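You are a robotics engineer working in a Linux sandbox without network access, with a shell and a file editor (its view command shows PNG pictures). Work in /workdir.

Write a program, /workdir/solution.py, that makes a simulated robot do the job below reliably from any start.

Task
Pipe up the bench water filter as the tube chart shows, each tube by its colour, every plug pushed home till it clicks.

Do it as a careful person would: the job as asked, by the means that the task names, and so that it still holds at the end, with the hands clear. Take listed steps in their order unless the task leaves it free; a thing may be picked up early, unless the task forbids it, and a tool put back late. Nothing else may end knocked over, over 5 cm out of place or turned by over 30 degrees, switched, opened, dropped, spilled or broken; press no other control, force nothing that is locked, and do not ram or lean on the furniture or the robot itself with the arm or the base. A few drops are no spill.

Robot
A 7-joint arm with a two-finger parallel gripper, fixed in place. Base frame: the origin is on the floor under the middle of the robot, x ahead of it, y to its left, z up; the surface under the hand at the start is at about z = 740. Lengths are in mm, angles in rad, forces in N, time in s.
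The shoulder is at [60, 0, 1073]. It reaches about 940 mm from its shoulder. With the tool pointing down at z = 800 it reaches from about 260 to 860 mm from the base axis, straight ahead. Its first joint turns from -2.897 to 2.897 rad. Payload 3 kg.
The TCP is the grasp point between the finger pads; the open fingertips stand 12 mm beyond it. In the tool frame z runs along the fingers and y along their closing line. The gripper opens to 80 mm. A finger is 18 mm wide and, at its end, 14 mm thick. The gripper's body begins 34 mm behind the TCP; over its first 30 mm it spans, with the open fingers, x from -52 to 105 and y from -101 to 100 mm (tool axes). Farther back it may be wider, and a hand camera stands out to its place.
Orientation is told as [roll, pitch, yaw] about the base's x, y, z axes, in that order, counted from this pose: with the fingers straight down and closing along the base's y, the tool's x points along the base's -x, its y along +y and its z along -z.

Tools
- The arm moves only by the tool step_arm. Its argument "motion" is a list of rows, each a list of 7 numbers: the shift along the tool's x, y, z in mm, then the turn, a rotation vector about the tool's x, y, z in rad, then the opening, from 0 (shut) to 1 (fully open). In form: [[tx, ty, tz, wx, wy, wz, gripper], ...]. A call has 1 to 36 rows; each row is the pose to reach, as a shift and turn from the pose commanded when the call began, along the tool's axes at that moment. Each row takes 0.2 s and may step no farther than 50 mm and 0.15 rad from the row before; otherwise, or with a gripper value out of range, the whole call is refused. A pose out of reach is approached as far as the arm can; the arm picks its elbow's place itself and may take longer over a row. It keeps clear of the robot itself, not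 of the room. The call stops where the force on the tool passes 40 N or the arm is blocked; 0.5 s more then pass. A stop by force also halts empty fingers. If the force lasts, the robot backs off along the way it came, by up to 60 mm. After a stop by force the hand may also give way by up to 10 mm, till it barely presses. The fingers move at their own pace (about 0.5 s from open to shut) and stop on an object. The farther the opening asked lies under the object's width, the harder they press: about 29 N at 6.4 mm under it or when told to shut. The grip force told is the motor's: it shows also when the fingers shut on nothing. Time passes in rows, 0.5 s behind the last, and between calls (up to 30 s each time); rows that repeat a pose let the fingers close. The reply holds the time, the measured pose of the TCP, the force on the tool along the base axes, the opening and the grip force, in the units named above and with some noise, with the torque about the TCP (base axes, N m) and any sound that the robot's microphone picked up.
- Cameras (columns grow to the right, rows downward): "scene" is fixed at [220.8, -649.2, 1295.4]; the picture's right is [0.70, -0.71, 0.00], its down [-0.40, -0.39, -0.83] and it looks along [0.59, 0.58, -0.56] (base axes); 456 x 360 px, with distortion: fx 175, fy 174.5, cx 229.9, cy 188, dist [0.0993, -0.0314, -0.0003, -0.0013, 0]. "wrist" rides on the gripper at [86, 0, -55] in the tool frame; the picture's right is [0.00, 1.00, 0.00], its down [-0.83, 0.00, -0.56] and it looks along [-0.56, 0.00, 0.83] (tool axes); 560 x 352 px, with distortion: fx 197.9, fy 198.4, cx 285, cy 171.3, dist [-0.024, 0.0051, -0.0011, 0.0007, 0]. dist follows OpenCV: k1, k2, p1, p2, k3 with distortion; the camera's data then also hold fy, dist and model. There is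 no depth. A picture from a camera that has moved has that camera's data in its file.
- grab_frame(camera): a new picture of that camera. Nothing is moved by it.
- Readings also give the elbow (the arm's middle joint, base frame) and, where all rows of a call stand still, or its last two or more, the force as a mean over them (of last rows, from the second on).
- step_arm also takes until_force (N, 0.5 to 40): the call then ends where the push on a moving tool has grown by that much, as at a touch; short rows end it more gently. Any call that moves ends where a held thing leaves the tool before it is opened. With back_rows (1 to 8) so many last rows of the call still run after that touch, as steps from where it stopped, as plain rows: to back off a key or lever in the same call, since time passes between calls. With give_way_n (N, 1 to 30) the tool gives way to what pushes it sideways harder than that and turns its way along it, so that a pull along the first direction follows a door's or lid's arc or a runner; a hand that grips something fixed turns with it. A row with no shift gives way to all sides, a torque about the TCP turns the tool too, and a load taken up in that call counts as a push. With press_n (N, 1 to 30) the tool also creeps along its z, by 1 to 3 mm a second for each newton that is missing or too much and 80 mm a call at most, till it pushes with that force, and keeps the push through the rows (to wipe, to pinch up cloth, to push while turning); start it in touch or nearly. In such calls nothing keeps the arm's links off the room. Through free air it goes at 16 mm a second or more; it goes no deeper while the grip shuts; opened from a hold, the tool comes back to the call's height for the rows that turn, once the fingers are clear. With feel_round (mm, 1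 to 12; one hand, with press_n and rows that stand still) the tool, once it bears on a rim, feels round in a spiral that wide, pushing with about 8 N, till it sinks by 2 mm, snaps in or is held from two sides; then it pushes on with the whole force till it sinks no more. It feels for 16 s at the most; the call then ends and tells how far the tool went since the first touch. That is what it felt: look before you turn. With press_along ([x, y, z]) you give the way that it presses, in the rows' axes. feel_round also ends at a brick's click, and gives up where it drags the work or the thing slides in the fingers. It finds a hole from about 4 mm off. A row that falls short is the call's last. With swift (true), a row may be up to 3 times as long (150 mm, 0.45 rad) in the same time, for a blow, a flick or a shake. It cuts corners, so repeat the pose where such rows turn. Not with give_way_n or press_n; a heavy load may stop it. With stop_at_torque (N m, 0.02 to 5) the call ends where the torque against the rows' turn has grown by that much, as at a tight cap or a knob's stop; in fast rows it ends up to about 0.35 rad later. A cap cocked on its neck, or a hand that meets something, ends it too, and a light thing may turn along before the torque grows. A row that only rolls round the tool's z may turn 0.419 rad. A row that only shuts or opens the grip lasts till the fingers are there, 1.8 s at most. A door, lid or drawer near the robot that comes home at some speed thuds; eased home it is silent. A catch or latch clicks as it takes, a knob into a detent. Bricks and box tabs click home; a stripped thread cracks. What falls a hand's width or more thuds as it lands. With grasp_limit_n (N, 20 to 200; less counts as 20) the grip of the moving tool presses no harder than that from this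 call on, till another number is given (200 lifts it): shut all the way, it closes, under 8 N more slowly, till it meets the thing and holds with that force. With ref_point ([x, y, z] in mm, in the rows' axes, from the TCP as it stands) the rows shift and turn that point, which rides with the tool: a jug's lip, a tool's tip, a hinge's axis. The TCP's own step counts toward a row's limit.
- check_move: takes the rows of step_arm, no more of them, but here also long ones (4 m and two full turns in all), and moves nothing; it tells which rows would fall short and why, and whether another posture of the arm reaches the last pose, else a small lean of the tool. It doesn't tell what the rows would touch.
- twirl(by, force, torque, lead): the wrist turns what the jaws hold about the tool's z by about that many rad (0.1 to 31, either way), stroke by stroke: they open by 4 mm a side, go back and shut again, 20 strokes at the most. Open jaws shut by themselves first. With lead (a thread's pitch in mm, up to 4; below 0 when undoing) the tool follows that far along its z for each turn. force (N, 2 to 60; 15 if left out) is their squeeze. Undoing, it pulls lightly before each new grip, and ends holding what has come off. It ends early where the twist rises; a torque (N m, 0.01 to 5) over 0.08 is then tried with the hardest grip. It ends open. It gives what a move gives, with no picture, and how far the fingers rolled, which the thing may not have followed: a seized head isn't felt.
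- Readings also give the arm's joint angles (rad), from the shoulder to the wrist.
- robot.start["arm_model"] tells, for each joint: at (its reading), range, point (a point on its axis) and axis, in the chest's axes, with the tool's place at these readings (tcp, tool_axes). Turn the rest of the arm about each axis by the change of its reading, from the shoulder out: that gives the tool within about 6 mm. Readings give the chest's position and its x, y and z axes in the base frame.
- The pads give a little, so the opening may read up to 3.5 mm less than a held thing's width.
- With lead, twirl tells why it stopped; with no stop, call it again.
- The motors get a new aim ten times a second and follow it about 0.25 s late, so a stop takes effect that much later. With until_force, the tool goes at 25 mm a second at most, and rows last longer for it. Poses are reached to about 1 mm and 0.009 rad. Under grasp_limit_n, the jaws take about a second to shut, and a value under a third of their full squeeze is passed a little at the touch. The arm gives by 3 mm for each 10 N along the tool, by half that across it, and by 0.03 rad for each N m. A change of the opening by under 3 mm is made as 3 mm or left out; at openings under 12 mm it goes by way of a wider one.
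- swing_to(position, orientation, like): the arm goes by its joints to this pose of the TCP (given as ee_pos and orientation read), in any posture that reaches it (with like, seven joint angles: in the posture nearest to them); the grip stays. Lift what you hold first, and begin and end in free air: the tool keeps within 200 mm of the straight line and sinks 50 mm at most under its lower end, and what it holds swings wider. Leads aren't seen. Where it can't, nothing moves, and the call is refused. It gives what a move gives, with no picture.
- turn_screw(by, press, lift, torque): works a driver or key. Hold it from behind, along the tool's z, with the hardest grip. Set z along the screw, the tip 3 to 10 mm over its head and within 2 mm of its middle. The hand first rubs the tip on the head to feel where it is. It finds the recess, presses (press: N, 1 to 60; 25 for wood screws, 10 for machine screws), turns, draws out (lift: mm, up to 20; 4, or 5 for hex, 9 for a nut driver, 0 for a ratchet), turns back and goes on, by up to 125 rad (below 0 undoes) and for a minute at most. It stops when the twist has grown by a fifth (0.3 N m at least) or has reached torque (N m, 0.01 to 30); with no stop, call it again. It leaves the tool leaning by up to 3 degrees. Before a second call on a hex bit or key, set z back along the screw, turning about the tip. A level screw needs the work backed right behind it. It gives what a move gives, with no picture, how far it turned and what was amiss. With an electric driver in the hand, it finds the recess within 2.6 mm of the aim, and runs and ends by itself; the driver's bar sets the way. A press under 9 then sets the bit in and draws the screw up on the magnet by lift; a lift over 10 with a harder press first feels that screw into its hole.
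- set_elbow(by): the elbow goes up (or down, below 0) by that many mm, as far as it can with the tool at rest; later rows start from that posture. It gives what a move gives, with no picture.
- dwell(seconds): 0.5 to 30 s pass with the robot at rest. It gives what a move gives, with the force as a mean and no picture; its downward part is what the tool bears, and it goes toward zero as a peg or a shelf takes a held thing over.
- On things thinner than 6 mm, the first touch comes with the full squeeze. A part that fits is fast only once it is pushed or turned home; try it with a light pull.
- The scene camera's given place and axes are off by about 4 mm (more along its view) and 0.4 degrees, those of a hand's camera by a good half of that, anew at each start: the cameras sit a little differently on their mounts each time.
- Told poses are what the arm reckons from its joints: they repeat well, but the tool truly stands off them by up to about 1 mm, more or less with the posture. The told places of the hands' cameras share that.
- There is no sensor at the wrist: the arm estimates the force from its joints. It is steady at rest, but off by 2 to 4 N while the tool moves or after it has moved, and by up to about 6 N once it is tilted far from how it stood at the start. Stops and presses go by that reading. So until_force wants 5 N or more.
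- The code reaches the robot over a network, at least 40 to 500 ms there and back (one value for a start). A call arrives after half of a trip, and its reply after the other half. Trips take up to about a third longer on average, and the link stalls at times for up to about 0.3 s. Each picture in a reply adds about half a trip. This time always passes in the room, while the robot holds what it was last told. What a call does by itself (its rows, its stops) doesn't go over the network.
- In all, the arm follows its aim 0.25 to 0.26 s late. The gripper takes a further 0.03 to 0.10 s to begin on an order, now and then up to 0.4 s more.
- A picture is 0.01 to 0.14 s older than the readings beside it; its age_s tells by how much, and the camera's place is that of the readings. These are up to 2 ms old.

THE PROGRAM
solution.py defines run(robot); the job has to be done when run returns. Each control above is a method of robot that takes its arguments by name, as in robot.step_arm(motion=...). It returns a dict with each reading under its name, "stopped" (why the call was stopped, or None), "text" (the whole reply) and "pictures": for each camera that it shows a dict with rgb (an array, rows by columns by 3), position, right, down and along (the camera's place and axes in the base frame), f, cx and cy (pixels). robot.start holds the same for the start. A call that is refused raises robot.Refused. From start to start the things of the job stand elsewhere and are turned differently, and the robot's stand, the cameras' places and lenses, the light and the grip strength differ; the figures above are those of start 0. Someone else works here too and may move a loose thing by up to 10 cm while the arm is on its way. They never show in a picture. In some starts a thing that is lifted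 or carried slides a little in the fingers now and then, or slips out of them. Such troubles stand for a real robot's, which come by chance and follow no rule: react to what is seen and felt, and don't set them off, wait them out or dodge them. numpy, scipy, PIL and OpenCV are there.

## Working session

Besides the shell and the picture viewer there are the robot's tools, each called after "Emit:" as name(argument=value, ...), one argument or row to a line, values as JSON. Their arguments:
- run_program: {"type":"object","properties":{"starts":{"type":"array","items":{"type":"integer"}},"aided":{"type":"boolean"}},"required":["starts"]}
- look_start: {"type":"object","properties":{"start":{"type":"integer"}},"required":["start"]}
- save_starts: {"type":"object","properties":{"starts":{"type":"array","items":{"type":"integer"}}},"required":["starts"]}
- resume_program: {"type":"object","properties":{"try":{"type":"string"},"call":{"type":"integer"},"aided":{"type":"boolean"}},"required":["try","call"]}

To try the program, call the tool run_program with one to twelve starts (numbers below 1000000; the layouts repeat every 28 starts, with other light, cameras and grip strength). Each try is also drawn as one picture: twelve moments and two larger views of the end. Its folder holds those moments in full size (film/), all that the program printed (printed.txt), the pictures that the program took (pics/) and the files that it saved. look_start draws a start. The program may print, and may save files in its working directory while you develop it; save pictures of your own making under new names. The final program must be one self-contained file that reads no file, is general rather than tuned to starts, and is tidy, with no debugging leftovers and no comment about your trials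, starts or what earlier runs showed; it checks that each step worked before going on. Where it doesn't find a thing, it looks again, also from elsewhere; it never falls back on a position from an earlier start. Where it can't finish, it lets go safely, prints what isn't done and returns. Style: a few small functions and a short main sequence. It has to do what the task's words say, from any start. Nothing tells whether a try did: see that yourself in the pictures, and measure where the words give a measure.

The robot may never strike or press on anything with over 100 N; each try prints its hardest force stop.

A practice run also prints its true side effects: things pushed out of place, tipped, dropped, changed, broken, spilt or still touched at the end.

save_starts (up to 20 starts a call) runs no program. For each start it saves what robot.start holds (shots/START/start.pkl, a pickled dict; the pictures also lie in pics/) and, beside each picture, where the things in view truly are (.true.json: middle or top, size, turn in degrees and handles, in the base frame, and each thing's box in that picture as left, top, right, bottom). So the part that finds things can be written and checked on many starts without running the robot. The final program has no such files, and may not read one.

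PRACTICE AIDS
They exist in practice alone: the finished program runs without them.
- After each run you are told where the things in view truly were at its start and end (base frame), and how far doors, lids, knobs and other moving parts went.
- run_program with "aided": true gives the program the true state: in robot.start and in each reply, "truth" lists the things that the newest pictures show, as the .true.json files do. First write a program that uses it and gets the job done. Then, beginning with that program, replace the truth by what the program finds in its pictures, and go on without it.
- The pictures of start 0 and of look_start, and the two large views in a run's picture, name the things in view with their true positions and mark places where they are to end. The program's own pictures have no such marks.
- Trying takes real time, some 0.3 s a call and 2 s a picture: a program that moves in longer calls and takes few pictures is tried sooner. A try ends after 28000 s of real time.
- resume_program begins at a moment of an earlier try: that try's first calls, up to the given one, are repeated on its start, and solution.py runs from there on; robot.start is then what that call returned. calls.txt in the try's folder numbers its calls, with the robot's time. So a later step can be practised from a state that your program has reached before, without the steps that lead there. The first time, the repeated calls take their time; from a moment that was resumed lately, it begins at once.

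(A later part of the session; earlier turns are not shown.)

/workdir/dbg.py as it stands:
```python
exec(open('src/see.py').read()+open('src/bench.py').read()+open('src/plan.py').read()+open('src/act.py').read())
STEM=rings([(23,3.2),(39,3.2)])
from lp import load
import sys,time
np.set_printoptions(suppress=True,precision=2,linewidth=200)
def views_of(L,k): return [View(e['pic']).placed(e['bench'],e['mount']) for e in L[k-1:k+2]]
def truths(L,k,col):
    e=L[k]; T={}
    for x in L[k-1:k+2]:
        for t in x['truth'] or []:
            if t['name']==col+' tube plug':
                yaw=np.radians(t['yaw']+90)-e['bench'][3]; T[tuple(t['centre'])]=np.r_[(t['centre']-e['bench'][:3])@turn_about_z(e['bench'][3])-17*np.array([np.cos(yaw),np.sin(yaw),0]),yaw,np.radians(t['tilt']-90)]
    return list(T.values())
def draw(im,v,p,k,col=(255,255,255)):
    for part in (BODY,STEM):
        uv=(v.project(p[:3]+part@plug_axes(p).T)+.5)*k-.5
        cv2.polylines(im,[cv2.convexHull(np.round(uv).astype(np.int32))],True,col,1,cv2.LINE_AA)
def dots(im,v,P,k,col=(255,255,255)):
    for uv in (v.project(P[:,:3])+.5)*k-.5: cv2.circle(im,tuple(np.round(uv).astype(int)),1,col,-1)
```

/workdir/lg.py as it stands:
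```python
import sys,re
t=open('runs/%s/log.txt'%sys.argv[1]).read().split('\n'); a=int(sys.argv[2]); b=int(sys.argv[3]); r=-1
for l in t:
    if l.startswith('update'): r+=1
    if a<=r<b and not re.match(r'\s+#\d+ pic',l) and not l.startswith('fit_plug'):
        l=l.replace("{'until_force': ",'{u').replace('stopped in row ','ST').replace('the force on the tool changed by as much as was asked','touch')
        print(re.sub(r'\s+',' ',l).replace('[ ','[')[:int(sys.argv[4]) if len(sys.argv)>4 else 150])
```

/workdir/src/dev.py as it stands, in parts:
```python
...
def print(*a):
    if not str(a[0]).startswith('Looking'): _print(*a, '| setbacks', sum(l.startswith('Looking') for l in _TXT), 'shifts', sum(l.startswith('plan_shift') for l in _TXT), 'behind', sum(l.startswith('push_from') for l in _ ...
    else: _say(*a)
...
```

Emit:
run_program(
  starts=[0,1,2,3],
  aided=true,
)

```text
start 0: the program ran to its end; ended at 411 s after 229 calls; force stops 1, the hardest at 40 N; side effects: none; picture: runs/018_start0/film.png
truly, at the start (base frame, mm): red tube middle [405.0, 173.0, 746.0]; red tube plug middle [486.0, 243.0, 748.0], turned -80.0 degrees; red tube plug middle [508.0, 144.0, 749.0], turned -75.0 degrees; yellow tube middle [485.0, 123.0, 744.0]; yellow tube plug middle [579.0, 179.0, 748.0], turned -89.0 degrees; yellow tube plug middle [580.0, 69.0, 748.0], turned -89.0 degrees; green tube middle [415.0, -6.0, 744.0]; green tube plug middle [523.0, 16.0, 748.0], turned -109.0 degrees; green tube plug middle [487.0, -89.0, 748.0], turned -109.0 degrees; blue tube middle [419.0, -336.0, 744.0]; blue tube plug middle [491.0, -253.0, 748.0], turned -71.0 degrees; blue tube plug middle [526.0, -358.0, 748.0], turned -71.0 degrees
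truly, at the end (base frame, mm): red tube middle [532.0, 63.0, 773.0]; red tube plug middle [621.0, 150.0, 780.0], turned -90.0 degrees; red tube plug middle [621.0, -23.0, 780.0], turned -91.0 degrees; yellow tube middle [531.0, 5.0, 770.0]; yellow tube plug middle [621.0, 87.0, 780.0], turned -89.0 degrees; yellow tube plug middle [621.0, -77.0, 780.0], turned -91.0 degrees; green tube middle [531.0, -50.0, 768.0]; green tube plug middle [621.0, 33.0, 780.0], turned -89.0 degrees; green tube plug middle [621.0, -133.0, 780.0], turned -90.0 degrees; blue tube middle [526.0, -218.0, 769.0]; blue tube plug middle [621.0, -187.0, 780.0], turned -91.0 degrees; blue tube plug middle [621.0, -250.0, 780.0], turned -90.0 degrees
All eight plugs have clicked home. | setbacks 0 shifts 2 behind 1

start 1: the program ran to its end; ended at 778 s after 384 calls; force stops 13, the hardest at 57 N; side effects: none; picture: runs/018_start1/film.png
truly, at the start (base frame, mm): red tube middle [342.0, 339.0, 744.0]; red tube plug middle [321.0, 446.0, 748.0], turned -19.0 degrees; red tube plug middle [425.0, 409.0, 748.0], turned -19.0 degrees; yellow tube middle [503.0, 296.0, 744.0]; yellow tube plug middle [511.0, 408.0, 748.0], turned -36.0 degrees; yellow tube plug middle [615.0, 328.0, 748.0], turned -46.0 degrees; green tube middle [510.0, 265.0, 746.0]; green tube plug middle [584.0, 333.0, 748.0], turned -76.0 degrees; green tube plug middle [605.0, 279.0, 748.0], turned -50.0 degrees; blue tube middle [647.0, 160.0, 744.0]; blue tube plug middle [724.0, 237.0, 748.0], turned -75.0 degrees; blue tube plug middle [752.0, 131.0, 748.0], turned -75.0 degrees
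truly, at the end (base frame, mm): red tube middle [437.0, 457.0, 772.0]; red tube plug middle [439.0, 580.0, 780.0], turned -46.0 degrees; red tube plug middle [561.0, 458.0, 780.0], turned -46.0 degrees; yellow tube middle [478.0, 415.0, 770.0]; yellow tube plug middle [484.0, 536.0, 780.0], turned -45.0 degrees; yellow tube plug middle [599.0, 420.0, 780.0], turned -46.0 degrees; green tube middle [517.0, 376.0, 767.0]; green tube plug middle [522.0, 497.0, 780.0], turned -44.0 degrees; green tube plug middle [639.0, 381.0, 780.0], turned -46.0 degrees; blue tube middle [631.0, 253.0, 768.0]; blue tube plug middle [677.0, 342.0, 780.0], turned -46.0 degrees; blue tube plug middle [721.0, 296.0, 780.0], turned -44.0 degrees
All eight plugs have clicked home. | setbacks 6 shifts 3 behind 6

start 2: the program ran to its end; ended at 631 s after 312 calls; force stops 5, the hardest at 46 N; side effects: none; picture: runs/018_start2/film.png
truly, at the start (base frame, mm): red tube middle [295.0, 273.0, 746.0]; red tube plug middle [316.0, 378.0, 748.0], turned -41.0 degrees; red tube plug middle [392.0, 314.0, 749.0], turned -36.0 degrees; yellow tube middle [367.0, 303.0, 744.0]; yellow tube plug middle [424.0, 396.0, 748.0], turned -61.0 degrees; yellow tube plug middle [477.0, 300.0, 748.0], turned -61.0 degrees; green tube middle [492.0, 120.0, 744.0]; green tube plug middle [495.0, 230.0, 748.0], turned -32.0 degrees; green tube plug middle [589.0, 173.0, 748.0], turned -31.0 degrees; blue tube middle [623.0, 27.0, 744.0]; blue tube plug middle [648.0, 133.0, 748.0], turned -43.0 degrees; blue tube plug middle [728.0, 58.0, 748.0], turned -43.0 degrees
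truly, at the end (base frame, mm): red tube middle [402.0, 350.0, 772.0]; red tube plug middle [403.0, 474.0, 780.0], turned -45.0 degrees; red tube plug middle [526.0, 352.0, 780.0], turned -46.0 degrees; yellow tube middle [442.0, 308.0, 770.0]; yellow tube plug middle [447.0, 429.0, 780.0], turned -44.0 degrees; yellow tube plug middle [564.0, 314.0, 780.0], turned -46.0 degrees; green tube middle [481.0, 270.0, 767.0]; green tube plug middle [487.0, 391.0, 780.0], turned -44.0 degrees; green tube plug middle [603.0, 274.0, 780.0], turned -45.0 degrees; blue tube middle [596.0, 147.0, 767.0]; blue tube plug middle [642.0, 236.0, 780.0], turned -46.0 degrees; blue tube plug middle [686.0, 191.0, 780.0], turned -45.0 degrees
All eight plugs have clicked home. | setbacks 2 shifts 4 behind 3

start 3: the program ran to its end; ended at 571 s after 271 calls; force stops 4, the hardest at 43 N; side effects: none; picture: runs/018_start3/film.png
truly, at the start (base frame, mm): red tube middle [305.0, 414.0, 745.0]; red tube plug middle [359.0, 513.0, 748.0], turned -58.0 degrees; red tube plug middle [416.0, 405.0, 749.0], turned -65.0 degrees; yellow tube middle [427.0, 378.0, 744.0]; yellow tube plug middle [420.0, 487.0, 748.0], turned -27.0 degrees; yellow tube plug middle [519.0, 438.0, 748.0], turned -27.0 degrees; green tube middle [541.0, 253.0, 744.0]; green tube plug middle [554.0, 362.0, 748.0], turned -37.0 degrees; green tube plug middle [642.0, 296.0, 748.0], turned -37.0 degrees; blue tube middle [613.0, 135.0, 744.0]; blue tube plug middle [662.0, 233.0, 748.0], turned -56.0 degrees; blue tube plug middle [723.0, 141.0, 748.0], turned -56.0 degrees
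truly, at the end (base frame, mm): red tube middle [438.0, 456.0, 773.0]; red tube plug middle [439.0, 580.0, 780.0], turned -45.0 degrees; red tube plug middle [561.0, 458.0, 780.0], turned -46.0 degrees; yellow tube middle [478.0, 415.0, 771.0]; yellow tube plug middle [484.0, 536.0, 780.0], turned -45.0 degrees; yellow tube plug middle [599.0, 420.0, 780.0], turned -46.0 degrees; green tube middle [517.0, 375.0, 768.0]; green tube plug middle [522.0, 497.0, 780.0], turned -44.0 degrees; green tube plug middle [638.0, 380.0, 780.0], turned -45.0 degrees; blue tube middle [631.0, 254.0, 768.0]; blue tube plug middle [677.0, 342.0, 780.0], turned -46.0 degrees; blue tube plug middle [721.0, 297.0, 780.0], turned -45.0 degrees
All eight plugs have clicked home. | setbacks 1 shifts 3 behind 2
```

```bash
cd /workdir && python lg.py 018_start1 0 40 170 | grep -v "^ #[0-9]* t[0-9]* to .* w [0-9.]* [0-9.]* *$" | cut -c1-170 | head -230
```

```text
update filled [] pic 8 g (-94,-69,8,-0.6) (-120,-130,8,-0.1) | y(under g) (-78,-103,8,-0.0) (-94,25,7,0.2) | r (-153,82,7,0.5) (-200,181,9,0.5) | b (-63,-237,8,-0.6) (-11
plan_grasp green [-94. -69.] (0.340, [-86.75 -68.93 15. ], 32)
choose red(None)
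plan_shift ([-293.16 71.3 13.5 ], [-262.58 368. ], -0.479, 110.000)
 #23 t34 to [-293.2 71.3 13.5] at [-293.8 71.2 13.2] F [-0.2 -1.3 1.4] w 26.2 0.0 {u6} 
 #25 t40 to [-293.2 71.3 110. ] at [-293.8 71.2 109.7] F [-0.7 -1. -0.2] w 4.8 45.1 {u10} 
 #26 t40 to [-293.2 71.3 110. ] at [-293.8 71.5 109.6] F [-0.5 -1.1 -0.4] w 4.8 45.4 {u10} 
 #27 t53 to [-262.6 368. 110. ] at [-263.4 367.5 109.5] F [-0.9 -2.8 0. ] w 4.8 44.7 {u10} 
 #29 t58 to [-262.6 368. 14. ] at [-263.2 368.3 14.4] F [-0.4 -0.8 2.2] w 4.8 45.0 {u6} 
shift ok
 #31 t64 to [-263.2 368.3 115. ] at [-263.6 368.1 114.8] F [-1.1 -1.3 -0.7] w 29.6 0.1 {u8} 
update filled [] pic 12 g (-94,-69,8,-0.6) (-120,-129,8,-0.1) | y(under g) (-78,-102,8,-0.0) (-94,25,8,0.2) | r (-137,299,9,-0.2) (-142,438,9,0.1) | b (-63,-236,8,-0.5) (
plan_grasp green [-94. -69.] (0.300, [-86.72 -68.67 15. ], 32)
choose green([-93.93 -68.85 8.16 -0.56 0. ])
plan_grasp green [-94. -69.] (0.300, [-86.72 -68.67 15. ], 32)
plan_grasp green [-94. -69.] (0.577, [-86.85 -68.59 15. ], 32)
 #42 t82 to [-86.8 -68.6 15. ] at [-86.8 -68.9 18.3] F [-3. -0.9 4.1] w 32.6 0.7 {u6} ST8: touch 
pick [8.07 -0. 8.57 -0.26]
 #44 t85 to [-86.8 -68.9 70. ] at [-87.8 -69.2 68.9] F [-1.8 -0.2 -0.4] w 15.0 45.1 {uNone} 
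 #45 t87 to [-140. 83. 70.] at [-140.7 82.7 69. ] F [-1.9 -2.8 0.4] w 15.0 45.2 {uNone} 
 #46 t89 to [-62. 83. 70.] at [-62.8 82.7 69.3] F [-2.1 -0.6 0.6] w 15.0 45.0 {uNone} 
seen_in_hand [-68.34 82.72 58.87 -0. 0.04] true [-71.97 83.43 59.44 0. -0.02]
 #48 t91 to [-40.8 83. 51. ] at [-41.7 83.1 49.8] F [-1.8 -1. 1.4] w 15.0 45.2 {u8} 
 #49 t93 to [-23.8 83. 51. ] at [-30. 83.5 50.6] F [-2.3 -0.6 1. ] w 15.0 45.2 {u8} ST9: touch 
 #50 t96 to [-30. 83.5 50.6] at [-22.3 83.3 51.5] F [-2.8 -1.1 -0.1] w 15.0 45.0 {'press_n': 10, 'feel_round': 5} ST4: it sank and bears again, or is held from two sides;
 #51 t100 to [-10.8 83.3 52.5] at [-17.5 83.3 50.5] F [-21.4 -1.1 1.7] w 15.0 44.5 {u25} 
 #53 t103 to [-55. 83. 42.] at [-55.3 83.3 42.2] F [0.2 -1.5 0.1] w 25.8 0.1 {u8} 
 #55 t111 to [-26. 83. 42.] at [-39.6 82.7 41.3] F [-5.5 -3.5 1.5] w 8.2 0.0 {u30} ST27: touch; t snap 
push_from_behind done
push_home ok
 #57 t116 to [-39.6 82.7 115. ] at [-39.7 83. 115.8] F [-0.4 -2. 0.2] w 29.9 0.0 {u8} 
update filled [2] pic 17 g (-195,-82,9,-1.3) | y (-78,-86,8,-0.2) (-64,37,8,-0.1) | r (-137,299,9,-0.2) (-142,438,9,0.1) | b (-63,-236,8,-0.5) (-118,-332,8,-0.6)
choose green([-194.89 -82.07 9.01 -1.35 0. ])
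 #68 t134 to [-195. -87.4 15. ] at [-194.3 -86.9 15.2] F [-2.4 -0.7 2.1] w 33.0 0.5 {u6} ST7: touch 
pick [7.15 -0. 4.66 -0.26]
 #70 t138 to [-194.3 -86.9 70. ] at [-194.8 -86.9 69.5] F [-2.2 -1.8 -1.9] w 15.3 45.1 {u10} 
 #71 t144 to [-62. -83. 70.] at [-61.4 -83.4 69. ] F [-1.8 -0.5 1.5] w 15.3 45.0 {u10} 
seen_in_hand [-67.14 -83.37 63.68 -0. 0.03] true [-67.01 -82.74 62.14 0. 0. ]
 #73 t146 to [-41. -83. 45.9] at [-41. -83.2 45.5] F [-1.4 -0. 1.7] w 15.3 44.6 {u8} 
 #74 t148 to [-24. -83. 45.9] at [-34.6 -83.9 45.7] F [-2.1 -1.1 1.5] w 15.3 44.6 {u8} ST6: touch 
 #75 t152 to [-34.6 -83.9 45.7] at [-24.6 -82.8 47.7] F [-5.3 -0.4 1.2] w 15.3 45.0 {'press_n': 10, 'feel_round': 5} ST4: it sank and bears again, or is held from two sid
 #76 t155 to [-11. -82.8 48.7] at [-18.9 -82.9 47.4] F [-4.4 0.7 0.5] w 15.3 45.0 {u25} ST14: touch; t snap 
push_home ok
 #78 t160 to [-18.9 -82.9 115. ] at [-19.2 -82.6 115.6] F [-1. -0.7 -0.7] w 30.3 0.0 {u8} 
update filled [2, 5] pic 22 y(under g) (-78,-86,8,-0.2 B) (-64,37,8,-0.1 B) | r (-137,299,8,-0.2) (-142,438,9,0.1) | b (-63,-236,8,-0.5) (-118,-332,8,-0.6)
choose yellow(None)
plan_shift ([-202.74 -14.26 13.5 ], [-307.68 228. ], 0.076, 32.000)
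 #87 t177 to [-202.7 -14.3 13.5] at [-202.1 -14. 12.9] F [-1.1 -0.6 4.5] w 26.2 0.2 {u6} 
 #88 t178 to [-202.7 -14.3 13.5] at [-202.2 -13.9 13.1] F [-1.7 -1.6 1.2] w 4.8 44.7 ST1: the force on the tool passed its limit at 57 N (the readi NOT 0.0, 0.0, 1.0]] st
 #89 t179 to [-202.7 -14.3 32. ] at [-202.7 -14. 31.3] F [0.2 -1.3 -1.7] w 4.8 44.1 {u10} 
 #90 t184 to [-307.7 -14.3 32. ] at [-307.3 -15.2 32.2] F [-0.4 -0.6 1.6] w 4.8 44.9 {u10} 
 #91 t194 to [-307.7 228. 32. ] at [-307.6 227.4 31.9] F [-1.5 -3.6 1. ] w 4.8 45.7 {u10} 
 #92 t196 to [-307.7 228. 14. ] at [-308.1 227.6 14.1] F [-0.4 -2.2 2.1] w 4.8 45.3 {u6} 
shift ok
 #94 t202 to [-308.1 227.6 115. ] at [-308.6 227.2 115.2] F [-0.5 -1.9 -1.1] w 29.9 0.0 {u8} 
update filled [2, 5] pic 25 y (-193,139,8,-0.3) (-189,295,8,0.1) | r(under y) (-137,302,9,-0.1) (-142,438,9,0.1) | b (-63,-236,8,-0.5) (-118,-332,8,-0.5)
choose yellow([-193.09 139.17 7.66 -0.31 0. ])
 #105 t220 to [-187.2 137.4 15. ] at [-186.9 136.8 15. ] F [-2.6 -0.9 1.5] w 33.0 0.0 {u6} 
pick [8.13 0. 5.58 -0.26]
 #107 t223 to [-187.2 137.4 70. ] at [-187.2 137.2 70. ] F [-2.1 -1.2 0.8] w 15.0 45.1 {uNone} 
 #108 t225 to [-140. -27. 70.] at [-139.7 -27.3 69.9] F [-2.7 0.1 0.7] w 15.0 44.9 {uNone} 
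 #109 t226 to [-62. -27. 70.] at [-61.4 -27.2 69.3] F [-2.1 -1.8 -0.4] w 15.0 44.6 {uNone} 
seen_in_hand [-67.91 -27.24 63.07 -0. 0.04] true [-68.43 -26.17 62.14 0. 0. ]
 #111 t229 to [-40.1 -27. 46.8] at [-39.7 -27.4 45.8] F [-2. 0.6 0.2] w 15.0 45.0 {u8} 
 #112 t231 to [-23.1 -27. 46.8] at [-32.2 -27.3 47.2] F [-2.3 -1.7 0.4] w 15.0 44.7 {u8} ST6: touch 
 #113 t234 to [-32.2 -27.3 47.2] at [-24.3 -26.8 48.7] F [-1.7 -2. 0.8] w 15.0 45.2 {'press_n': 10, 'feel_round': 5} ST4: it sank and bears again, or is held from two sid
 #114 t237 to [-10.1 -26.8 49.7] at [-21.6 -27. 47.9] F [-3. -0.1 1.8] w 15.0 44.8 {u25} ST12: touch; t 
 #116 t240 to [-55. -27. 42.] at [-55.2 -26.9 42.9] F [-0.7 -1.8 1.5] w 26.2 0.1 {u8} 
 #118 t247 to [-26. -27. 42.] at [-44.1 -27.1 41.6] F [-6.1 -1.4 2.3] w 8.2 0.0 {u30} ST23: touch; t 
 #120 t251 to [-26. -27.1 41.6] at [-43.8 -27.4 41.5] F [-7.6 -0. 3.1] w 8.2 0.0 {u36} ST9: touch 
 #122 t254 to [-26. -27.4 41.5] at [-43.3 -27.5 39.3] F [-6.8 -0. 5. ] w 8.2 0.3 {u38} ST7: touch 
 #124 t256 to [-26. -27.5 39.3] at [-43.3 -27.7 37.7] F [-7.4 -0.1 3.1] w 8.2 0.5 {u38} ST6: the force on the tool passed its limit at 43 N (the readi 
SETBACK in push_from_behind the plug did not click
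SETBACK in push_home the plug did not click
Looking again: the plug did not click
 #127 t262 to [-46.2 -27.7 115. ] at [-45.5 -27.4 115.2] F [-0.8 -1.1 -1. ] w 30.3 0.1 {u8} 
update filled [2, 5] pic 30 y (-175,137,9,1.2) | r (-137,303,9,-0.1) (-142,438,9,0.1) | b (-63,-236,8,-0.5) (-118,-332,8,-0.6)
 #135 t278 to [-51.8 -27. 42. ] at [-50.7 -26.9 42.3] F [-1.1 0.6 2.5] w 26.2 0.0 {u8} 
 #137 t284 to [-26. -27. 42.] at [-43.6 -26.8 42.1] F [-7.8 -0.6 2.9] w 8.2 0.6 {u30} ST17: touch; t 
 #139 t287 to [-26. -26.8 42.1] at [-43.2 -26.7 40.9] F [-6.4 -0. 2.9] w 8.2 0.7 {u36} ST9: touch 
 #141 t290 to [-26. -26.7 40.9] at [-43.1 -27.2 39.2] F [-7.3 -0.9 3.1] w 8.2 0.5 {u38} ST7: touch 
 #143 t292 to [-26. -27.2 39.2] at [-42.7 -26.9 36.3] F [-7.4 -0.6 1.7] w 8.2 0.2 {u38} ST6: the force on the tool passed its limit at 44 N (the readi 
SETBACK in push_from_behind the plug did not click
Looking again: the plug did not click
 #146 t298 to [-45.7 -26.8 115. ] at [-44.8 -27.2 116.1] F [-1.7 0.1 0.1] w 30.3 0.1 {u8} 
update filled [2, 5] pic 33 y (-175,138,9,1.2) | r (-137,302,9,-0.1) (-142,438,8,0.1) | b (-63,-236,8,-0.5) (-118,-332,8,-0.5)
 #154 t314 to [-51.3 -27. 42. ] at [-50.4 -27.2 42.8] F [-1.9 -1.8 1.9] w 26.2 0.1 {u8} 
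 #156 t320 to [-26. -27. 42.] at [-43.1 -27.3 42.3] F [-7.6 -1.1 2.1] w 8.5 0.3 {u30} ST18: touch; t 
 #158 t323 to [-26. -27.3 42.3] at [-42.9 -27.4 41.9] F [-5.9 -0.2 2.1] w 8.5 0.2 {u36} ST9: touch 
 #160 t326 to [-26. -27.4 41.9] at [-42.6 -27.2 41.4] F [-6.2 -0.7 4.6] w 8.5 0.5 {u38} ST7: the force on the tool passed its limit at 45 N (the readi 
 #162 t329 to [-26. -27.2 41.4] at [-39.8 -27.4 39.4] F [-5.9 -0.9 2.2] w 8.5 0.0 {u38} ST6: the force on the tool passed its limit at 56 N (the readi snap 
push_from_behind done
 #164 t334 to [-39.8 -27.4 115. ] at [-39. -27.4 115.6] F [-2.3 -1.4 -0.5] w 29.6 0.0 {u8} 
update filled [2, 4, 5] pic 36 y (-174,137,9,1.3) | r (-137,303,8,-0.1) (-143,438,9,0.1) | b (-63,-236,9,-0.5) (-118,-332,8,-0.5)
choose yellow([-174.08 136.9 8.93 1.25 0. ])
 #175 t351 to [-170.5 144.5 15. ] at [-169.5 144.7 15. ] F [-1.8 0.8 1.9] w 32.6 0.0 {u6} 
pick [7.79 0. 4.23 -0.26]
 #177 t356 to [-170.5 144.5 70. ] at [-170.3 144.2 69.7] F [0.1 -0.6 0.4] w 15.3 45.8 {u10} 
 #178 t361 to [-62. 137. 70.] at [-60.6 137.1 70.3] F [-4. 0.4 0.2] w 15.3 45.5 {u10} 
seen_in_hand [-67.13 137.08 63.57 0. 0.04] true [-69.86 137.88 63.14 0. 0. ]
 #180 t363 to [-40. 137. 47.3] at [-39.3 136.5 47.1] F [-1.8 -1.3 2.3] w 15.0 45.4 {u8} 
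 #181 t366 to [-23. 137. 47.3] at [-24.9 137.2 48.4] F [-0.5 0.2 0.7] w 15.0 44.9 {u8} ST9: touch 
 #182 t369 to [-10. 137.2 49.4] at [-18.2 137.5 47.6] F [0.8 -0.2 0.3] w 15.0 44.8 {u25} ST15: touch; t 
 #184 t374 to [-55. 137. 42.] at [-56. 136.4 43.1] F [-0.7 -1.7 -0.1] w 26.2 0.2 {u8} 
 #186 t381 to [-26. 137. 42.] at [-39.6 136.3 41.1] F [-6.1 -1.6 -0.1] w 8.2 0.7 {u30} ST28: touch; t snap 
push_from_behind done
push_home ok
 #188 t386 to [-39.6 136.3 115. ] at [-39.7 136. 117. ] F [0.2 0.1 -0.7] w 30.3 0.1 {u8} 
update filled [1, 2, 4, 5] pic 41 r (-137,303,8,-0.1) (-142,438,9,0.1) | b (-63,-236,8,-0.5) (-118,-332,8,-0.5)
choose red([-136.65 302.8 8.45 -0.13 0. ])
 #199 t404 to [-130.8 302.6 15. ] at [-129. 303.3 15.8] F [-2.3 -0.6 2.9] w 30.3 0.1 {u6} 
pick [9.47 -0. 5.14 -0.27]
 #201 t407 to [-130.8 302.6 70. ] at [-130.1 302.3 71.6] F [-2.4 -2. -0.1] w 15.0 45.4 {uNone} 
 #202 t410 to [-140. 27. 70.] at [-139.7 27.8 70.4] F [-2.7 -0.1 -0.6] w 15.0 45.1 {uNone} 
 #203 t411 to [-62. 27. 70.] at [-61.2 26.7 71.1] F [-2.9 -1.2 1.7] w 15.0 45.0 {uNone} 
seen_in_hand [-69.07 26.78 63.67 -0.01 0.04] true [-70.55 28.27 63.14 0. 0. ]
 #205 t414 to [-38.7 27. 47.9] at [-38.5 27.1 49.3] F [-3.7 -0.3 2.2] w 15.0 45.3 {u8} 
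 #206 t416 to [-21.7 27. 47.9] at [-22.9 26.9 49.4] F [-8.3 -1.3 2.7] w 15.0 45.2 {u8} 
 #207 t420 to [-8.7 26.9 50.4] at [-15.7 27.1 48.6] F [-23.1 -0.9 1.8] w 15.0 44.8 {u25} snap 
push_home ok
 #209 t424 to [-15.7 27.1 115. ] at [-15.7 27.1 116.1] F [-0.2 -2.2 -0.3] w 30.3 0.1 {u8} 
update filled [1, 2, 3, 4, 5] pic 46 r (-138,183,9,1.0) | b (-63,-236,8,-0.5) (-118,-332,8,-0.5)
choose red([-137.51 182.75 8.86 1.01 0. ])
 #220 t441 to [-133.1 188.9 15. ] at [-132.1 189.2 15.8] F [-1.6 -0.8 3.4] w 33.0 0.1 {u6} 
pick [8.41 0. 4.95 -0.26]
 #222 t446 to [-133.1 188.9 70. ] at [-132.4 189.7 70.6] F [-1.1 -2. -1.4] w 15.6 45.2 {u10} 
 #223 t450 to [-62. 200. 70.] at [-61.2 200.5 71.9] F [-2.5 -0.9 0.7] w 15.6 44.7 {u10} 
seen_in_hand [-68.13 200.59 64.58 -0. 0.05] true [-70.57 201.11 65.14 -0.02 0. ]
 #225 t452 to [-39.6 200. 47.8] at [-38.2 199.8 49.5] F [-3. -2.5 3. ] w 15.6 44.5 {u8} 
 #226 t454 to [-22.6 200. 47.8] at [-23.7 200.4 48.7] F [-0.3 -1.3 1.2] w 15.6 45.4 {u8} ST9: touch 
 #227 t458 to [-9.6 200.4 49.7] at [-17. 200.5 48.1] F [-19.3 -1.6 2. ] w 15.3 45.0 {u25} 
 #229 t461 to [-55. 200. 42.] at [-56.5 199.7 42.7] F [-0.4 -2.3 1.5] w 26.2 0.1 {u8} 
 #231 t469 to [-26. 200. 42.] at [-39.6 199.9 41.8] F [-6.5 -2.7 2. ] w 8.5 0.1 {u30} ST29: touch; t snap 
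push_from_behind done
push_home ok
 #233 t475 to [-39.6 199.9 115. ] at [-39.4 199.2 116.4] F [-1.7 -1.8 -1.5] w 30.3 0.0 {u8} 
 #238 t482 to [-130. -250. 260.] at [-135.1 -250.4 258.2] F [-1.6 -1. 1.5] w 30.3 0.1 NOT .1] joints allow a turn about the tool's z of: [3.142, -3.142] chest position: [
update filled [0, 1, 2, 3, 4, 5] pic 51 b (-63,-236,8,-0.5) (-118,-332,8,-0.5)
plan_grasp blue [-63. -236.] None
choose blue(None)
plan_shift ([-200.37 -214.29 13.5 ], [-260.93 -247. ], 0.572, 110.000)
 #242 t489 to [-200.4 -214.3 13.5] at [-200.3 -215.5 14. ] F [-1.4 -2.3 1.4] w 26.5 0.0 {u6} 
 #244 t495 to [-200.4 -214.3 110. ] at [-200.5 -214.5 110.3] F [-2.8 -2.8 0.3] w 4.8 45.6 {u10} 
 #245 t498 to [-260.9 -214.3 110. ] at [-260.9 -214.4 110.4] F [-0.5 -3. 0.9] w 4.8 45.3 {u10} 
 #246 t500 to [-260.9 -247. 110. ] at [-260.1 -246.9 110.1] F [-0.8 -1.7 1.4] w 4.8 44.4 {u10} 
 #248 t505 to [-260.9 -247. 14. ] at [-260.7 -247.8 14.6] F [-1.6 -0.5 3.6] w 4.8 44.6 {u6} 
shift ok
 #250 t511 to [-260.7 -247.8 115. ] at [-261.2 -248. 115.3] F [-1.7 -0.1 1. ] w 29.9 0.0 {u8} 
update filled [0, 1, 2, 3, 4, 5] pic 55 b (-133,-200,8,-0.1) (-129,-308,8,-0.0)
choose blue([-132.76 -199.62 8.09 -0.05 0. ])
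 #261 t529 to [-126.7 -199.9 15. ] at [-127. -201.3 15.2] F [-0.7 -1. 2.3] w 32.6 0.2 {u6} 
pick [7.61 0. 5.44 -0.26]
 #263 t532 to [-126.7 -199.9 70. ] at [-127. -200.2 70. ] F [-0.9 -1.2 0.4] w 15.0 44.8 {uNone} 
 #264 t533 to [-140. -137. 70.] at [-139.7 -137.3 70.3] F [-1.8 -2. 2.1] w 15.0 44.7 {uNone} 
 #265 t534 to [-62. -137. 70.] at [-61.4 -137.3 70.1] F [-4. -1.8 0.9] w 15.0 45.5 {uNone} 
seen_in_hand [-67.53 -137.26 63.09 -0. 0.04] true [-68.42 -136.48 63.14 0. 0. ]
 #267 t536 to [-40.4 -137. 47.6] at [-40.7 -137.7 47. ] F [-2.8 -1.7 1.2] w 15.0 45.5 {u8} 
 #268 t539 to [-23.4 -137. 47.6] at [-29. -136.7 49.3] F [-0.9 0.2 3.5] w 15.0 44.2 {u8} ST8: touch 
 #269 t556 to [-29. -136.7 49.3] at [-23.1 -135.9 49. ] F [-11.9 -5.7 0.1] w 15.0 45.4 {'press_n': 10, 'feel_round': 5} [2.5, 3.9, -0.2] 
 #270 t558 to [-10.4 -135.9 50. ] at [-22.6 -136. 49. ] F [-10. -0.1 4.1] w 15.0 45.4 {u25} ST10: touch; t 
 #272 t562 to [-55. -137. 42.] at [-55. -136.7 41.8] F [-1.2 -1.8 2.5] w 26.2 0.1 {u8} 
 #274 t569 to [-26. -137. 42.] at [-45.1 -136.8 40.3] F [-6.2 -1.8 3.6] w 8.2 0.5 {u30} ST21: touch; t 
 #276 t572 to [-26. -136.8 40.3] at [-44.8 -137.3 39.4] F [-8.1 -0.2 4.3] w 8.2 0.1 {u36} ST9: touch 
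 #278 t575 to [-26. -137.3 39.4] at [-44.3 -137.8 36.9] F [-6.4 -0.2 2.6] w 8.2 0.5 {u38} ST7: the force on the tool passed its limit at 46 N (the readi 
 #280 t577 to [-26. -137.8 36.9] at [-44.3 -138.4 35.9] F [-5.4 -0.8 2.4] w 8.2 0.1 {u38} ST6: the force on the tool passed its limit at 40 N (the readi 
SETBACK in push_from_behind the plug did not click
SETBACK in push_home the plug did not click
Looking again: the plug did not click
 #283 t583 to [-47.2 -137.8 115. ] at [-46.2 -137. 114.4] F [-2.3 -2.9 0.9] w 30.3 0.1 {u8} 
update filled [0, 1, 2, 3, 4, 5] pic 60 b (-122,-288,8,-0.8)
 #291 t598 to [-52.1 -137. 42. ] at [-50.9 -136.6 42.5] F [-1.7 -0. 1.9] w 26.2 0.1 {u8} 
 #293 t604 to [-26. -137. 42.] at [-44.6 -137.6 41.8] F [-8.1 -2.3 3.1] w 8.2 0.0 {u30} ST18: touch; t 
 #295 t607 to [-26. -137.6 41.8] at [-44.1 -137.3 39.6] F [-6.4 -0.7 3.5] w 8.2 0.4 {u36} ST9: touch 
 #297 t610 to [-26. -137.3 39.6] at [-43.8 -137.8 38.2] F [-6.1 -0.7 3.8] w 8.5 0.5 {u38} ST7: the force on the tool passed its limit at 43 N (the readi 
 #299 t613 to [-26. -137.8 38.2] at [-43.6 -138.2 36.9] F [-6.6 0.4 3.2] w 8.5 0.8 {u38} ST6: the force on the tool passed its limit at 47 N (the readi 
SETBACK in push_from_behind the plug did not click
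Looking again: the plug did not click
 #302 t618 to [-46.5 -138.1 115. ] at [-45.8 -138. 115.1] F [-1.3 -1.1 -0.8] w 30.3 0.0 {u8} 
update filled [0, 1, 2, 3, 4, 5] pic 63 b (-122,-288,9,-0.8)
 #310 t634 to [-51.6 -137. 42. ] at [-50.9 -136.8 42. ] F [-2.1 -1.7 4. ] w 26.2 0.1 {u8} 
 #312 t639 to [-26. -137. 42.] at [-43.8 -137.5 41.6] F [-6.8 -0.6 2.7] w 8.8 0.6 {u30} ST18: touch; t 
 #314 t643 to [-26. -137.5 41.6] at [-39.9 -136.8 40.9] F [-6.4 -2.1 3.7] w 8.5 0.1 {u36} ST11: touch; t snap 
push_from_behind done
 #316 t648 to [-39.9 -136.8 115. ] at [-39.9 -136.5 116.6] F [-1.9 -3.3 -0.5] w 29.6 0.1 {u8} 
update filled [0, 1, 2, 3, 4, 5, 6] pic 66 b (-120,-289,8,-0.8)
choose blue([-120.5 -288.97 7.81 -0.83 0. ])
 #327 t665 to [-117.1 -293.9 15. ] at [-116.3 -293.9 16. ] F [-3. -3.3 1.4] w 32.6 0.2 {u6} 
pick [8.36 -0. 6.06 -0.27]
 #329 t670 to [-117.1 -293.9 70. ] at [-117.3 -293.5 71.3] F [-2.3 -1.3 0. ] w 15.3 44.5 {u10} 
 #330 t675 to [-62. -200. 70.] at [-61.5 -199.3 71.6] F [-1.8 -2.2 1.1] w 15.3 44.7 {u10} 
seen_in_hand [-68.13 -199.37 64.12 -0. 0.03] true [-69.83 -198.71 64.14 0. 0. ]
 #332 t677 to [-40. -200. 48.] at [-39.5 -199.7 49.9] F [-3.3 -2.1 2. ] w 15.3 44.8 {u8} 
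 #333 t679 to [-23. -200. 48.] at [-26.4 -200.1 48.6] F [-4.1 -2. 1. ] w 15.3 44.9 {u8} ST9: touch 
 #334 t683 to [-10. -200.1 49.6] at [-20.6 -200.4 48.2] F [-3.5 -1.5 -2.8] w 15.3 45.3 {u25} ST16: touch; t 
 #336 t687 to [-55. -200. 42.] at [-54.6 -199.8 44.3] F [-0.5 -1.6 1.7] w 26.2 0.1 {u8} 
 #338 t693 to [-26. -200. 42.] at [-44.5 -199.1 42.9] F [-6.2 -0.4 3.7] w 8.5 0.5 {u30} ST23: touch; t 
 #340 t697 to [-26. -199.1 42.9] at [-44.2 -200.5 41.2] F [-8.1 -1.1 3.9] w 8.5 0.6 {u36} ST9: touch 
 #342 t700 to [-26. -200.5 41.2] at [-43.6 -200.8 41.1] F [-6.4 -0.3 4.2] w 5.4 18.6 {u38} ST7: the force on the tool passed its limit at 43 N (the readi 
 #344 t703 to [-26. -200.8 41.1] at [-42.6 -201.5 38.7] F [-8.1 0.5 4.9] w 7.1 0.8 {u38} ST6: the force on the tool passed its limit at 47 N (the readi 
SETBACK in push_from_behind the plug did not click
SETBACK in push_home the plug did not click
Looking again: the plug did not click
 #347 t709 to [-45.7 -201.3 115. ] at [-45. -201. 115.3] F [-2.1 -3.9 0. ] w 30.3 0.0 {u8} 
update filled [0, 1, 2, 3, 4, 5, 6] pic 71 b 
 #355 t724 to [-50.4 -200. 42. ] at [-49.9 -199.8 42.4] F [-1.5 -2.3 2.7] w 26.2 0.1 {u8} 
 #357 t730 to [-26. -200. 42.] at [-42.9 -200.3 41.5] F [-8. -1.9 4.6] w 8.2 0.5 {u30} ST18: touch; t 
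 #359 t733 to [-26. -200.3 41.5] at [-42.6 -200.3 41.4] F [-5.4 -2.1 4.1] w 8.2 0.8 {u36} ST9: touch 
 #361 t736 to [-26. -200.3 41.4] at [-41.8 -200.7 41. ] F [-6.5 -1.6 3.6] w 5.1 19.0 {u38} ST7: the force on the tool passed its limit at 44 N (the readi 
 #363 t738 to [-26. -200.7 41. ] at [-41.7 -200.6 40.8] F [-7.6 -0.4 4.8] w 5.1 18.8 {u38} ST5: the force on the tool passed its limit at 44 N (the readi 
SETBACK in push_from_behind the plug did not click
Looking again: the plug did not click
 #366 t744 to [-42.6 -200.2 115. ] at [-42.1 -200.2 114.9] F [-1.2 -1.2 -0.2] w 30.3 0.0 {u8} 
update filled [0, 1, 2, 3, 4, 5, 6] pic 74 b 
 #374 t759 to [-49.1 -200. 42. ] at [-48.1 -200.3 41.5] F [-1.8 -2.1 2.6] w 26.2 0.1 {u8} 
 #376 t765 to [-26. -200. 42.] at [-41.6 -200.5 41.4] F [-8.7 -0.4 3.6] w 8.5 0.7 {u30} ST18: touch; t snap 
push_from_behind done
 #378 t771 to [-41.6 -200.5 115. ] at [-41.4 -199.7 114.9] F [-2.1 -1.6 -0.1] w 30.6 0.2 {u8} 
update filled [0, 1, 2, 3, 4, 5, 6, 7] pic 77 
```

View /workdir/runs/018_start1/film.png

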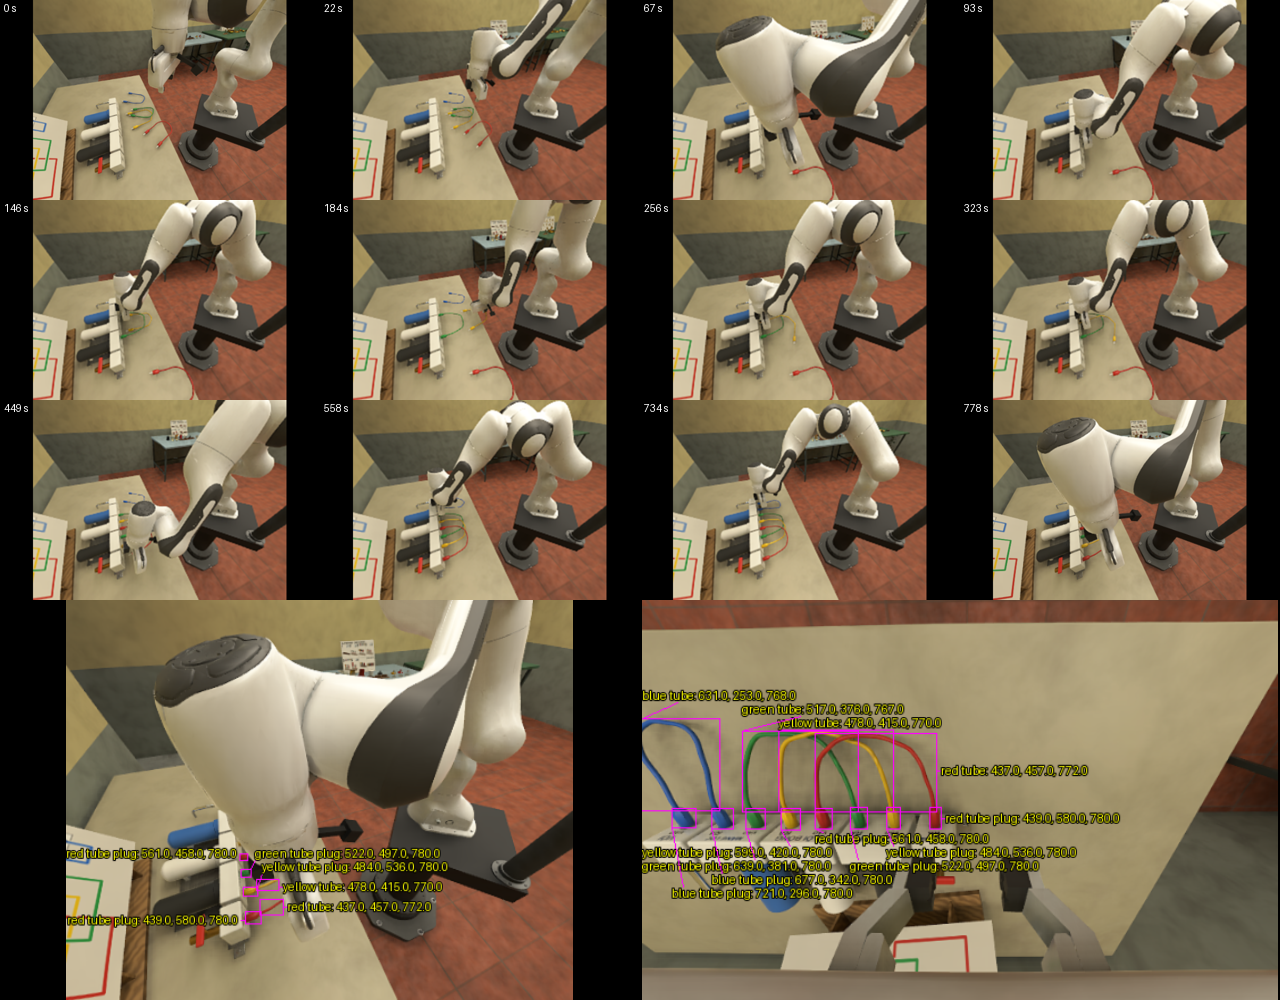

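```bash
cd /workdir && cat t16.py; python t16.py 018_start1 018_start2 018_start3 018_start0 | head -80
```

```text
exec(open('dbg.py').read())
import re
for run in sys.argv[1:]:
    L=load('runs/%s/'%run); ks=[int(k) for k in re.findall(r'update filled .* pic (\d+)',open('runs/%s/log.txt'%run).read())]; last=None
    for k in ks:
        T=[t for c in HUES for t in truths(L,k,c) if t[2]>33 and t[0]>-40]
        s=' '.join('%d:%.1f,%.1f,%.1f,%.0f,%.0f'%(abs(PORT_Y-t[1]).argmin(),t[0],t[1]-PORT_Y[abs(PORT_Y-t[1]).argmin()],t[2],*np.degrees([wrapped(t[3]),t[4]])) for t in sorted(T,key=lambda t:-t[1]))
        new=[w for w in s.split() if w not in (last or '')]
        if new: print(run,k,*new)
        last=s
018_start1 17 2:-24.6,1.1,40.1,0,1
018_start1 22 2:-25.3,0.1,40.1,1,1 5:-25.3,1.0,40.1,0,-1
018_start1 30 4:-28.8,0.8,39.1,0,2 5:-25.3,1.3,40.1,-1,0
018_start1 33 4:-28.8,0.8,40.1,0,1
018_start1 36 4:-24.6,0.8,40.1,0,1
018_start1 41 1:-25.3,1.6,40.1,0,1 4:-25.3,1.8,40.1,-1,1 5:-24.6,2.0,40.1,-1,0
018_start1 46 1:-24.6,0.9,40.1,0,1 3:-25.3,1.3,40.1,0,-1
018_start1 51 0:-25.3,1.1,40.1,-1,1 3:-25.3,1.6,40.1,-1,0
018_start1 60 6:-29.5,1.2,39.1,0,2
018_start1 66 6:-25.3,1.2,40.1,0,2
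018_start1 71 6:-25.3,1.5,40.1,-1,1 7:-28.1,0.3,40.1,1,1
018_start1 74 7:-26.0,1.3,40.1,0,1
018_start1 77 7:-26.7,0.3,40.1,1,1
018_start2 29 2:-22.9,1.5,40.4,-0,-1
018_start2 34 2:-22.9,-0.2,40.4,1,0 5:-23.8,1.3,40.4,-0,1
018_start2 39 4:-23.8,0.2,40.4,1,0
018_start2 44 1:-24.3,0.9,40.4,1,-1 4:-23.1,1.2,40.4,-0,0
018_start2 49 3:-23.0,0.9,40.4,-0,-1
018_start2 54 0:-24.9,1.2,40.4,-0,1 1:-24.3,0.9,40.4,1,0 3:-23.0,1.2,40.4,-1,0 4:-23.1,1.5,40.4,-1,0
018_start2 57 0:-23.5,1.2,40.4,-0,1
018_start2 62 6:-23.2,0.9,40.4,-0,-1
018_start2 67 6:-23.2,1.2,40.4,-1,0 7:-25.4,0.7,40.4,1,1
018_start2 70 7:-24.0,1.0,40.4,-0,2
018_start3 25 2:-22.3,-0.2,40.3,-0,-1
018_start3 30 2:-23.0,-1.2,40.3,1,0 5:-26.2,-0.3,39.3,-0,2
018_start3 33 5:-24.1,0.4,40.3,-0,1
018_start3 38 4:-22.6,-0.5,40.3,-0,-1
018_start3 43 1:-22.2,-0.4,40.3,-0,0 2:-23.0,-1.2,40.3,1,1 4:-23.3,0.2,40.3,-0,0
018_start3 48 3:-23.1,-0.0,40.3,-0,-1 4:-23.3,0.5,40.3,-1,0
018_start3 53 0:-22.8,-0.5,40.3,-0,1 3:-23.1,0.3,40.3,-1,0
018_start3 58 6:-23.5,-0.4,40.3,1,-1
018_start3 63 6:-23.5,0.2,40.3,-1,0 7:-24.3,-0.0,40.3,-0,1
018_start0 17 2:-23.3,-1.8,40.0,-0,-1
018_start0 22 2:-23.3,-1.8,40.0,-0,0 5:-23.9,-2.1,40.0,1,-1
018_start0 31 2:-23.3,-2.1,40.0,1,1 4:-23.7,-1.8,40.0,-0,-1 5:-23.9,-1.8,40.0,-0,0
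018_start0 36 1:-23.1,-2.1,40.0,1,1 4:-23.7,-1.5,40.0,-1,0
018_start0 41 3:-23.5,-1.8,40.0,-0,-1
018_start0 46 0:-22.9,-1.8,40.0,-0,1 3:-23.5,-1.5,40.0,-1,0
018_start0 51 6:-24.2,-1.8,40.0,-0,-1
018_start0 56 6:-24.1,-1.5,40.0,-1,0 7:-24.4,-1.8,40.0,-0,1
```

```bash
cd /workdir && cat > ins.py <<'E'
import sys,re,glob
for run in sys.argv[1:]:
  for f in sorted(glob.glob('runs/%s*/log.txt'%run)):
    print(f)
    L=open(f).read().split('\n'); on=False; out=''
    for l in L:
        if l.startswith('seen_in_hand'):
            on=True; m=re.findall(r'\[([^\]]*)\]',l); a=[list(map(float,x.split())) for x in m]
            out='  err '+(' '.join('%.2f'%(p-q) for p,q in zip(a[1],a[0])) if len(a)>1 else '')+' |'; continue
        if l.startswith(('push_home ok','Looking','update')):
            if on: print(out, '' if l.startswith('push') else l[:40]); on=False
        if on and ' to [' in l:
            m=re.findall(r'\[([^\]]*)\]',l); to,at,F=[list(map(float,x.split())) for x in m[:3]]
            k='feel' if 'feel' in l else re.search(r"until_force': (\d+)",l).group(1) if 'until_force' in l else '?'
            if k=='8' and (to[0]<-36): 
                if to[0]>-46: out+=' y%.0f z%.1f'%(to[1],to[2])
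                continue
            out+=' %s:%.1f,%.1f,%.1f%s'%(k,at[0],at[1]-round(to[1]),at[2],'*SNAP' if 'snap' in l else '')
E
python ins.py 018
```

```text
runs/018_start0/log.txt
  err 0.94 -1.81 -0.19 0.00 -0.04 | y83 z47.9 8:-25.7,-0.6,49.0 25:-16.7,0.7,47.9*SNAP 
  err -1.22 -0.72 0.94 0.00 -0.04 | y-83 z47.7 8:-25.8,-1.6,48.0 25:-17.2,0.4,47.1*SNAP 
  err 1.09 -1.01 0.08 -0.00 -0.03 | y-27 z48.5 8:-33.5,-0.9,48.7 feel:-25.7,0.5,49.2 25:-19.0,0.3,48.2*SNAP 
  err -1.54 -0.95 0.70 -0.00 -0.02 | y137 z48.6 8:-25.9,-0.5,49.3 25:-21.9,0.8,49.2 30:-43.6,0.0,43.0 36:-43.0,0.2,43.1 38:-38.7,0.5,42.5*SNAP 
  err 1.12 -0.88 0.09 -0.00 -0.04 | y27 z47.5 8:-29.6,-0.3,48.1 feel:-23.1,0.2,47.7 25:-17.5,0.0,47.5*SNAP 
  err 1.33 -0.58 0.12 -0.00 -0.01 | y200 z47.4 8:-25.0,-0.3,46.9 25:-16.6,-0.1,46.0*SNAP 
  err 0.30 -1.45 0.18 0.01 -0.04 | y-137 z47.6 8:-24.5,-0.6,47.9 25:-17.9,0.6,47.1*SNAP 
  err 0.63 -1.18 0.13 0.00 -0.04 | y-200 z47.5 8:-25.1,-0.6,47.5 25:-17.8,0.4,46.2*SNAP 
runs/018_start1/log.txt
  err -3.63 0.71 0.57 0.00 -0.06 | y83 z51.0 8:-30.0,0.5,50.6 feel:-22.3,-0.7,51.5 25:-17.5,0.3,50.5 30:-39.6,-0.3,41.3*SNAP 
  err 0.13 0.63 -1.54 0.00 -0.03 | y-83 z45.9 8:-34.6,-0.9,45.7 feel:-24.6,1.2,47.7 25:-18.9,0.1,47.4*SNAP 
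  err -0.52 1.07 -0.93 0.00 -0.04 | y-27 z46.8 8:-32.2,-0.3,47.2 feel:-24.3,0.2,48.7 25:-21.6,0.0,47.9 30:-44.1,-0.1,41.6 36:-43.8,-0.4,41.5 38:-43.3,-0.5,39.3 38:-43.3,0.3,37.7 Looking again: the plug did not click
  err -2.73 0.80 -0.43 0.00 -0.04 | y137 z47.3 8:-24.9,0.2,48.4 25:-18.2,0.5,47.6 30:-39.6,-0.7,41.1*SNAP 
  err -1.48 1.49 -0.53 0.01 -0.04 | y27 z47.9 8:-22.9,-0.1,49.4 25:-15.7,0.1,48.6*SNAP 
  err -2.44 0.52 0.56 -0.02 -0.05 | y200 z47.8 8:-23.7,0.4,48.7 25:-17.0,0.5,48.1 30:-39.6,-0.1,41.8*SNAP 
  err -0.89 0.78 0.05 0.00 -0.04 | y-137 z47.6 8:-29.0,0.3,49.3 feel:-23.1,1.1,49.0 25:-22.6,0.0,49.0 30:-45.1,0.2,40.3 36:-44.8,-0.3,39.4 38:-44.3,-0.8,36.9 38:-44.3,-0.4,35.9 Looking again: the plug did not click
  err -1.70 0.66 0.02 0.00 -0.03 | y-200 z48.0 8:-26.4,-0.1,48.6 25:-20.6,-0.4,48.2 30:-44.5,0.9,42.9 36:-44.2,-1.5,41.2 38:-43.6,-0.8,41.1 38:-42.6,-0.5,38.7 Looking again: the plug did not click
runs/018_start2/log.txt
  err 1.21 -0.27 0.08 0.02 -0.04 | y83 z46.8 8:-32.3,0.3,46.4 feel:-24.0,0.8,48.0 25:-17.4,-0.4,47.2*SNAP 
  err -1.23 -0.75 -0.26 0.03 0.08 | y-83 z52.8 8:-25.2,0.6,50.6 25:-16.9,-0.2,49.9 30:-38.6,0.7,40.9*SNAP 
  err -0.11 0.48 0.58 -0.00 0.03 | y-27 z48.2 8:-25.8,0.6,47.0 25:-16.9,-0.7,47.3*SNAP 
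  err 1.07 -0.38 -0.25 -0.00 -0.04 | y137 z47.8 8:-27.4,0.5,49.5 25:-20.1,-0.4,48.5*SNAP 
  err 0.95 0.36 0.42 0.02 -0.04 | y27 z47.2 8:-31.1,0.0,46.8 feel:-23.2,0.7,48.1 25:-16.5,-0.3,47.3*SNAP 
  err 0.94 -0.23 0.35 -0.01 -0.04 | y200 z46.8 8:-26.4,0.8,46.8 25:-19.5,-0.3,45.6 30:-41.8,-0.7,42.5 36:-41.4,0.4,41.0 38:-40.8,1.1,38.6 38:-39.6,0.6,37.1 Looking again: the plug did not click
  err 0.22 0.50 0.58 0.00 -0.04 | y-137 z47.7 8:-21.9,0.7,48.5 25:-15.1,-0.4,47.8*SNAP 
  err -1.73 -0.38 1.36 0.00 -0.01 | y-200 z48.2 8:-24.0,0.4,47.4 25:-17.4,0.5,47.0 30:-41.0,-1.1,41.2 36:-40.7,-0.5,40.5 38:-40.1,-0.2,39.0 38:-39.6,-0.2,39.1 Looking again: the plug did not click
runs/018_start3/log.txt
  err 1.50 -1.53 0.58 -0.00 -0.04 | y83 z47.6 8:-26.2,0.7,48.2 25:-18.1,-0.3,47.5*SNAP 
  err -0.71 -1.25 0.75 0.02 -0.03 | y-83 z47.3 8:-28.6,0.4,46.5 25:-21.2,0.9,45.7 30:-42.2,-0.3,41.9 36:-42.3,-0.6,41.9 38:-41.7,0.2,40.5 38:-41.5,0.0,40.0 Looking again: the plug did not click
  err -0.08 -0.89 0.49 -0.00 -0.04 | y-27 z47.8 8:-29.8,0.5,47.7 feel:-22.3,0.0,48.5 25:-15.5,0.1,47.7*SNAP 
  err 1.45 -1.50 0.73 -0.01 -0.03 | y137 z47.7 8:-25.4,1.1,47.8 25:-17.4,-0.1,46.7*SNAP 
  err 2.21 -1.40 -0.54 0.00 -0.04 | y27 z46.8 8:-32.4,0.5,47.6 feel:-24.6,0.0,48.6 25:-17.7,-0.1,47.6*SNAP 
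  err 2.13 -1.11 0.32 -0.00 -0.03 | y200 z46.5 8:-26.8,0.9,46.5 25:-16.9,-0.3,45.9*SNAP 
  err 1.62 -1.06 0.74 -0.02 -0.04 | y-137 z48.2 8:-36.5,-0.6,48.4 feel:-28.3,1.6,48.9 25:-21.5,-0.4,48.2*SNAP 
  err -2.09 -0.65 1.46 0.00 -0.04 | y-200 z48.7 8:-24.5,0.7,48.1 25:-15.4,-0.3,46.7 30:-40.0,0.6,41.0 36:-39.6,-1.3,40.7*SNAP 
```

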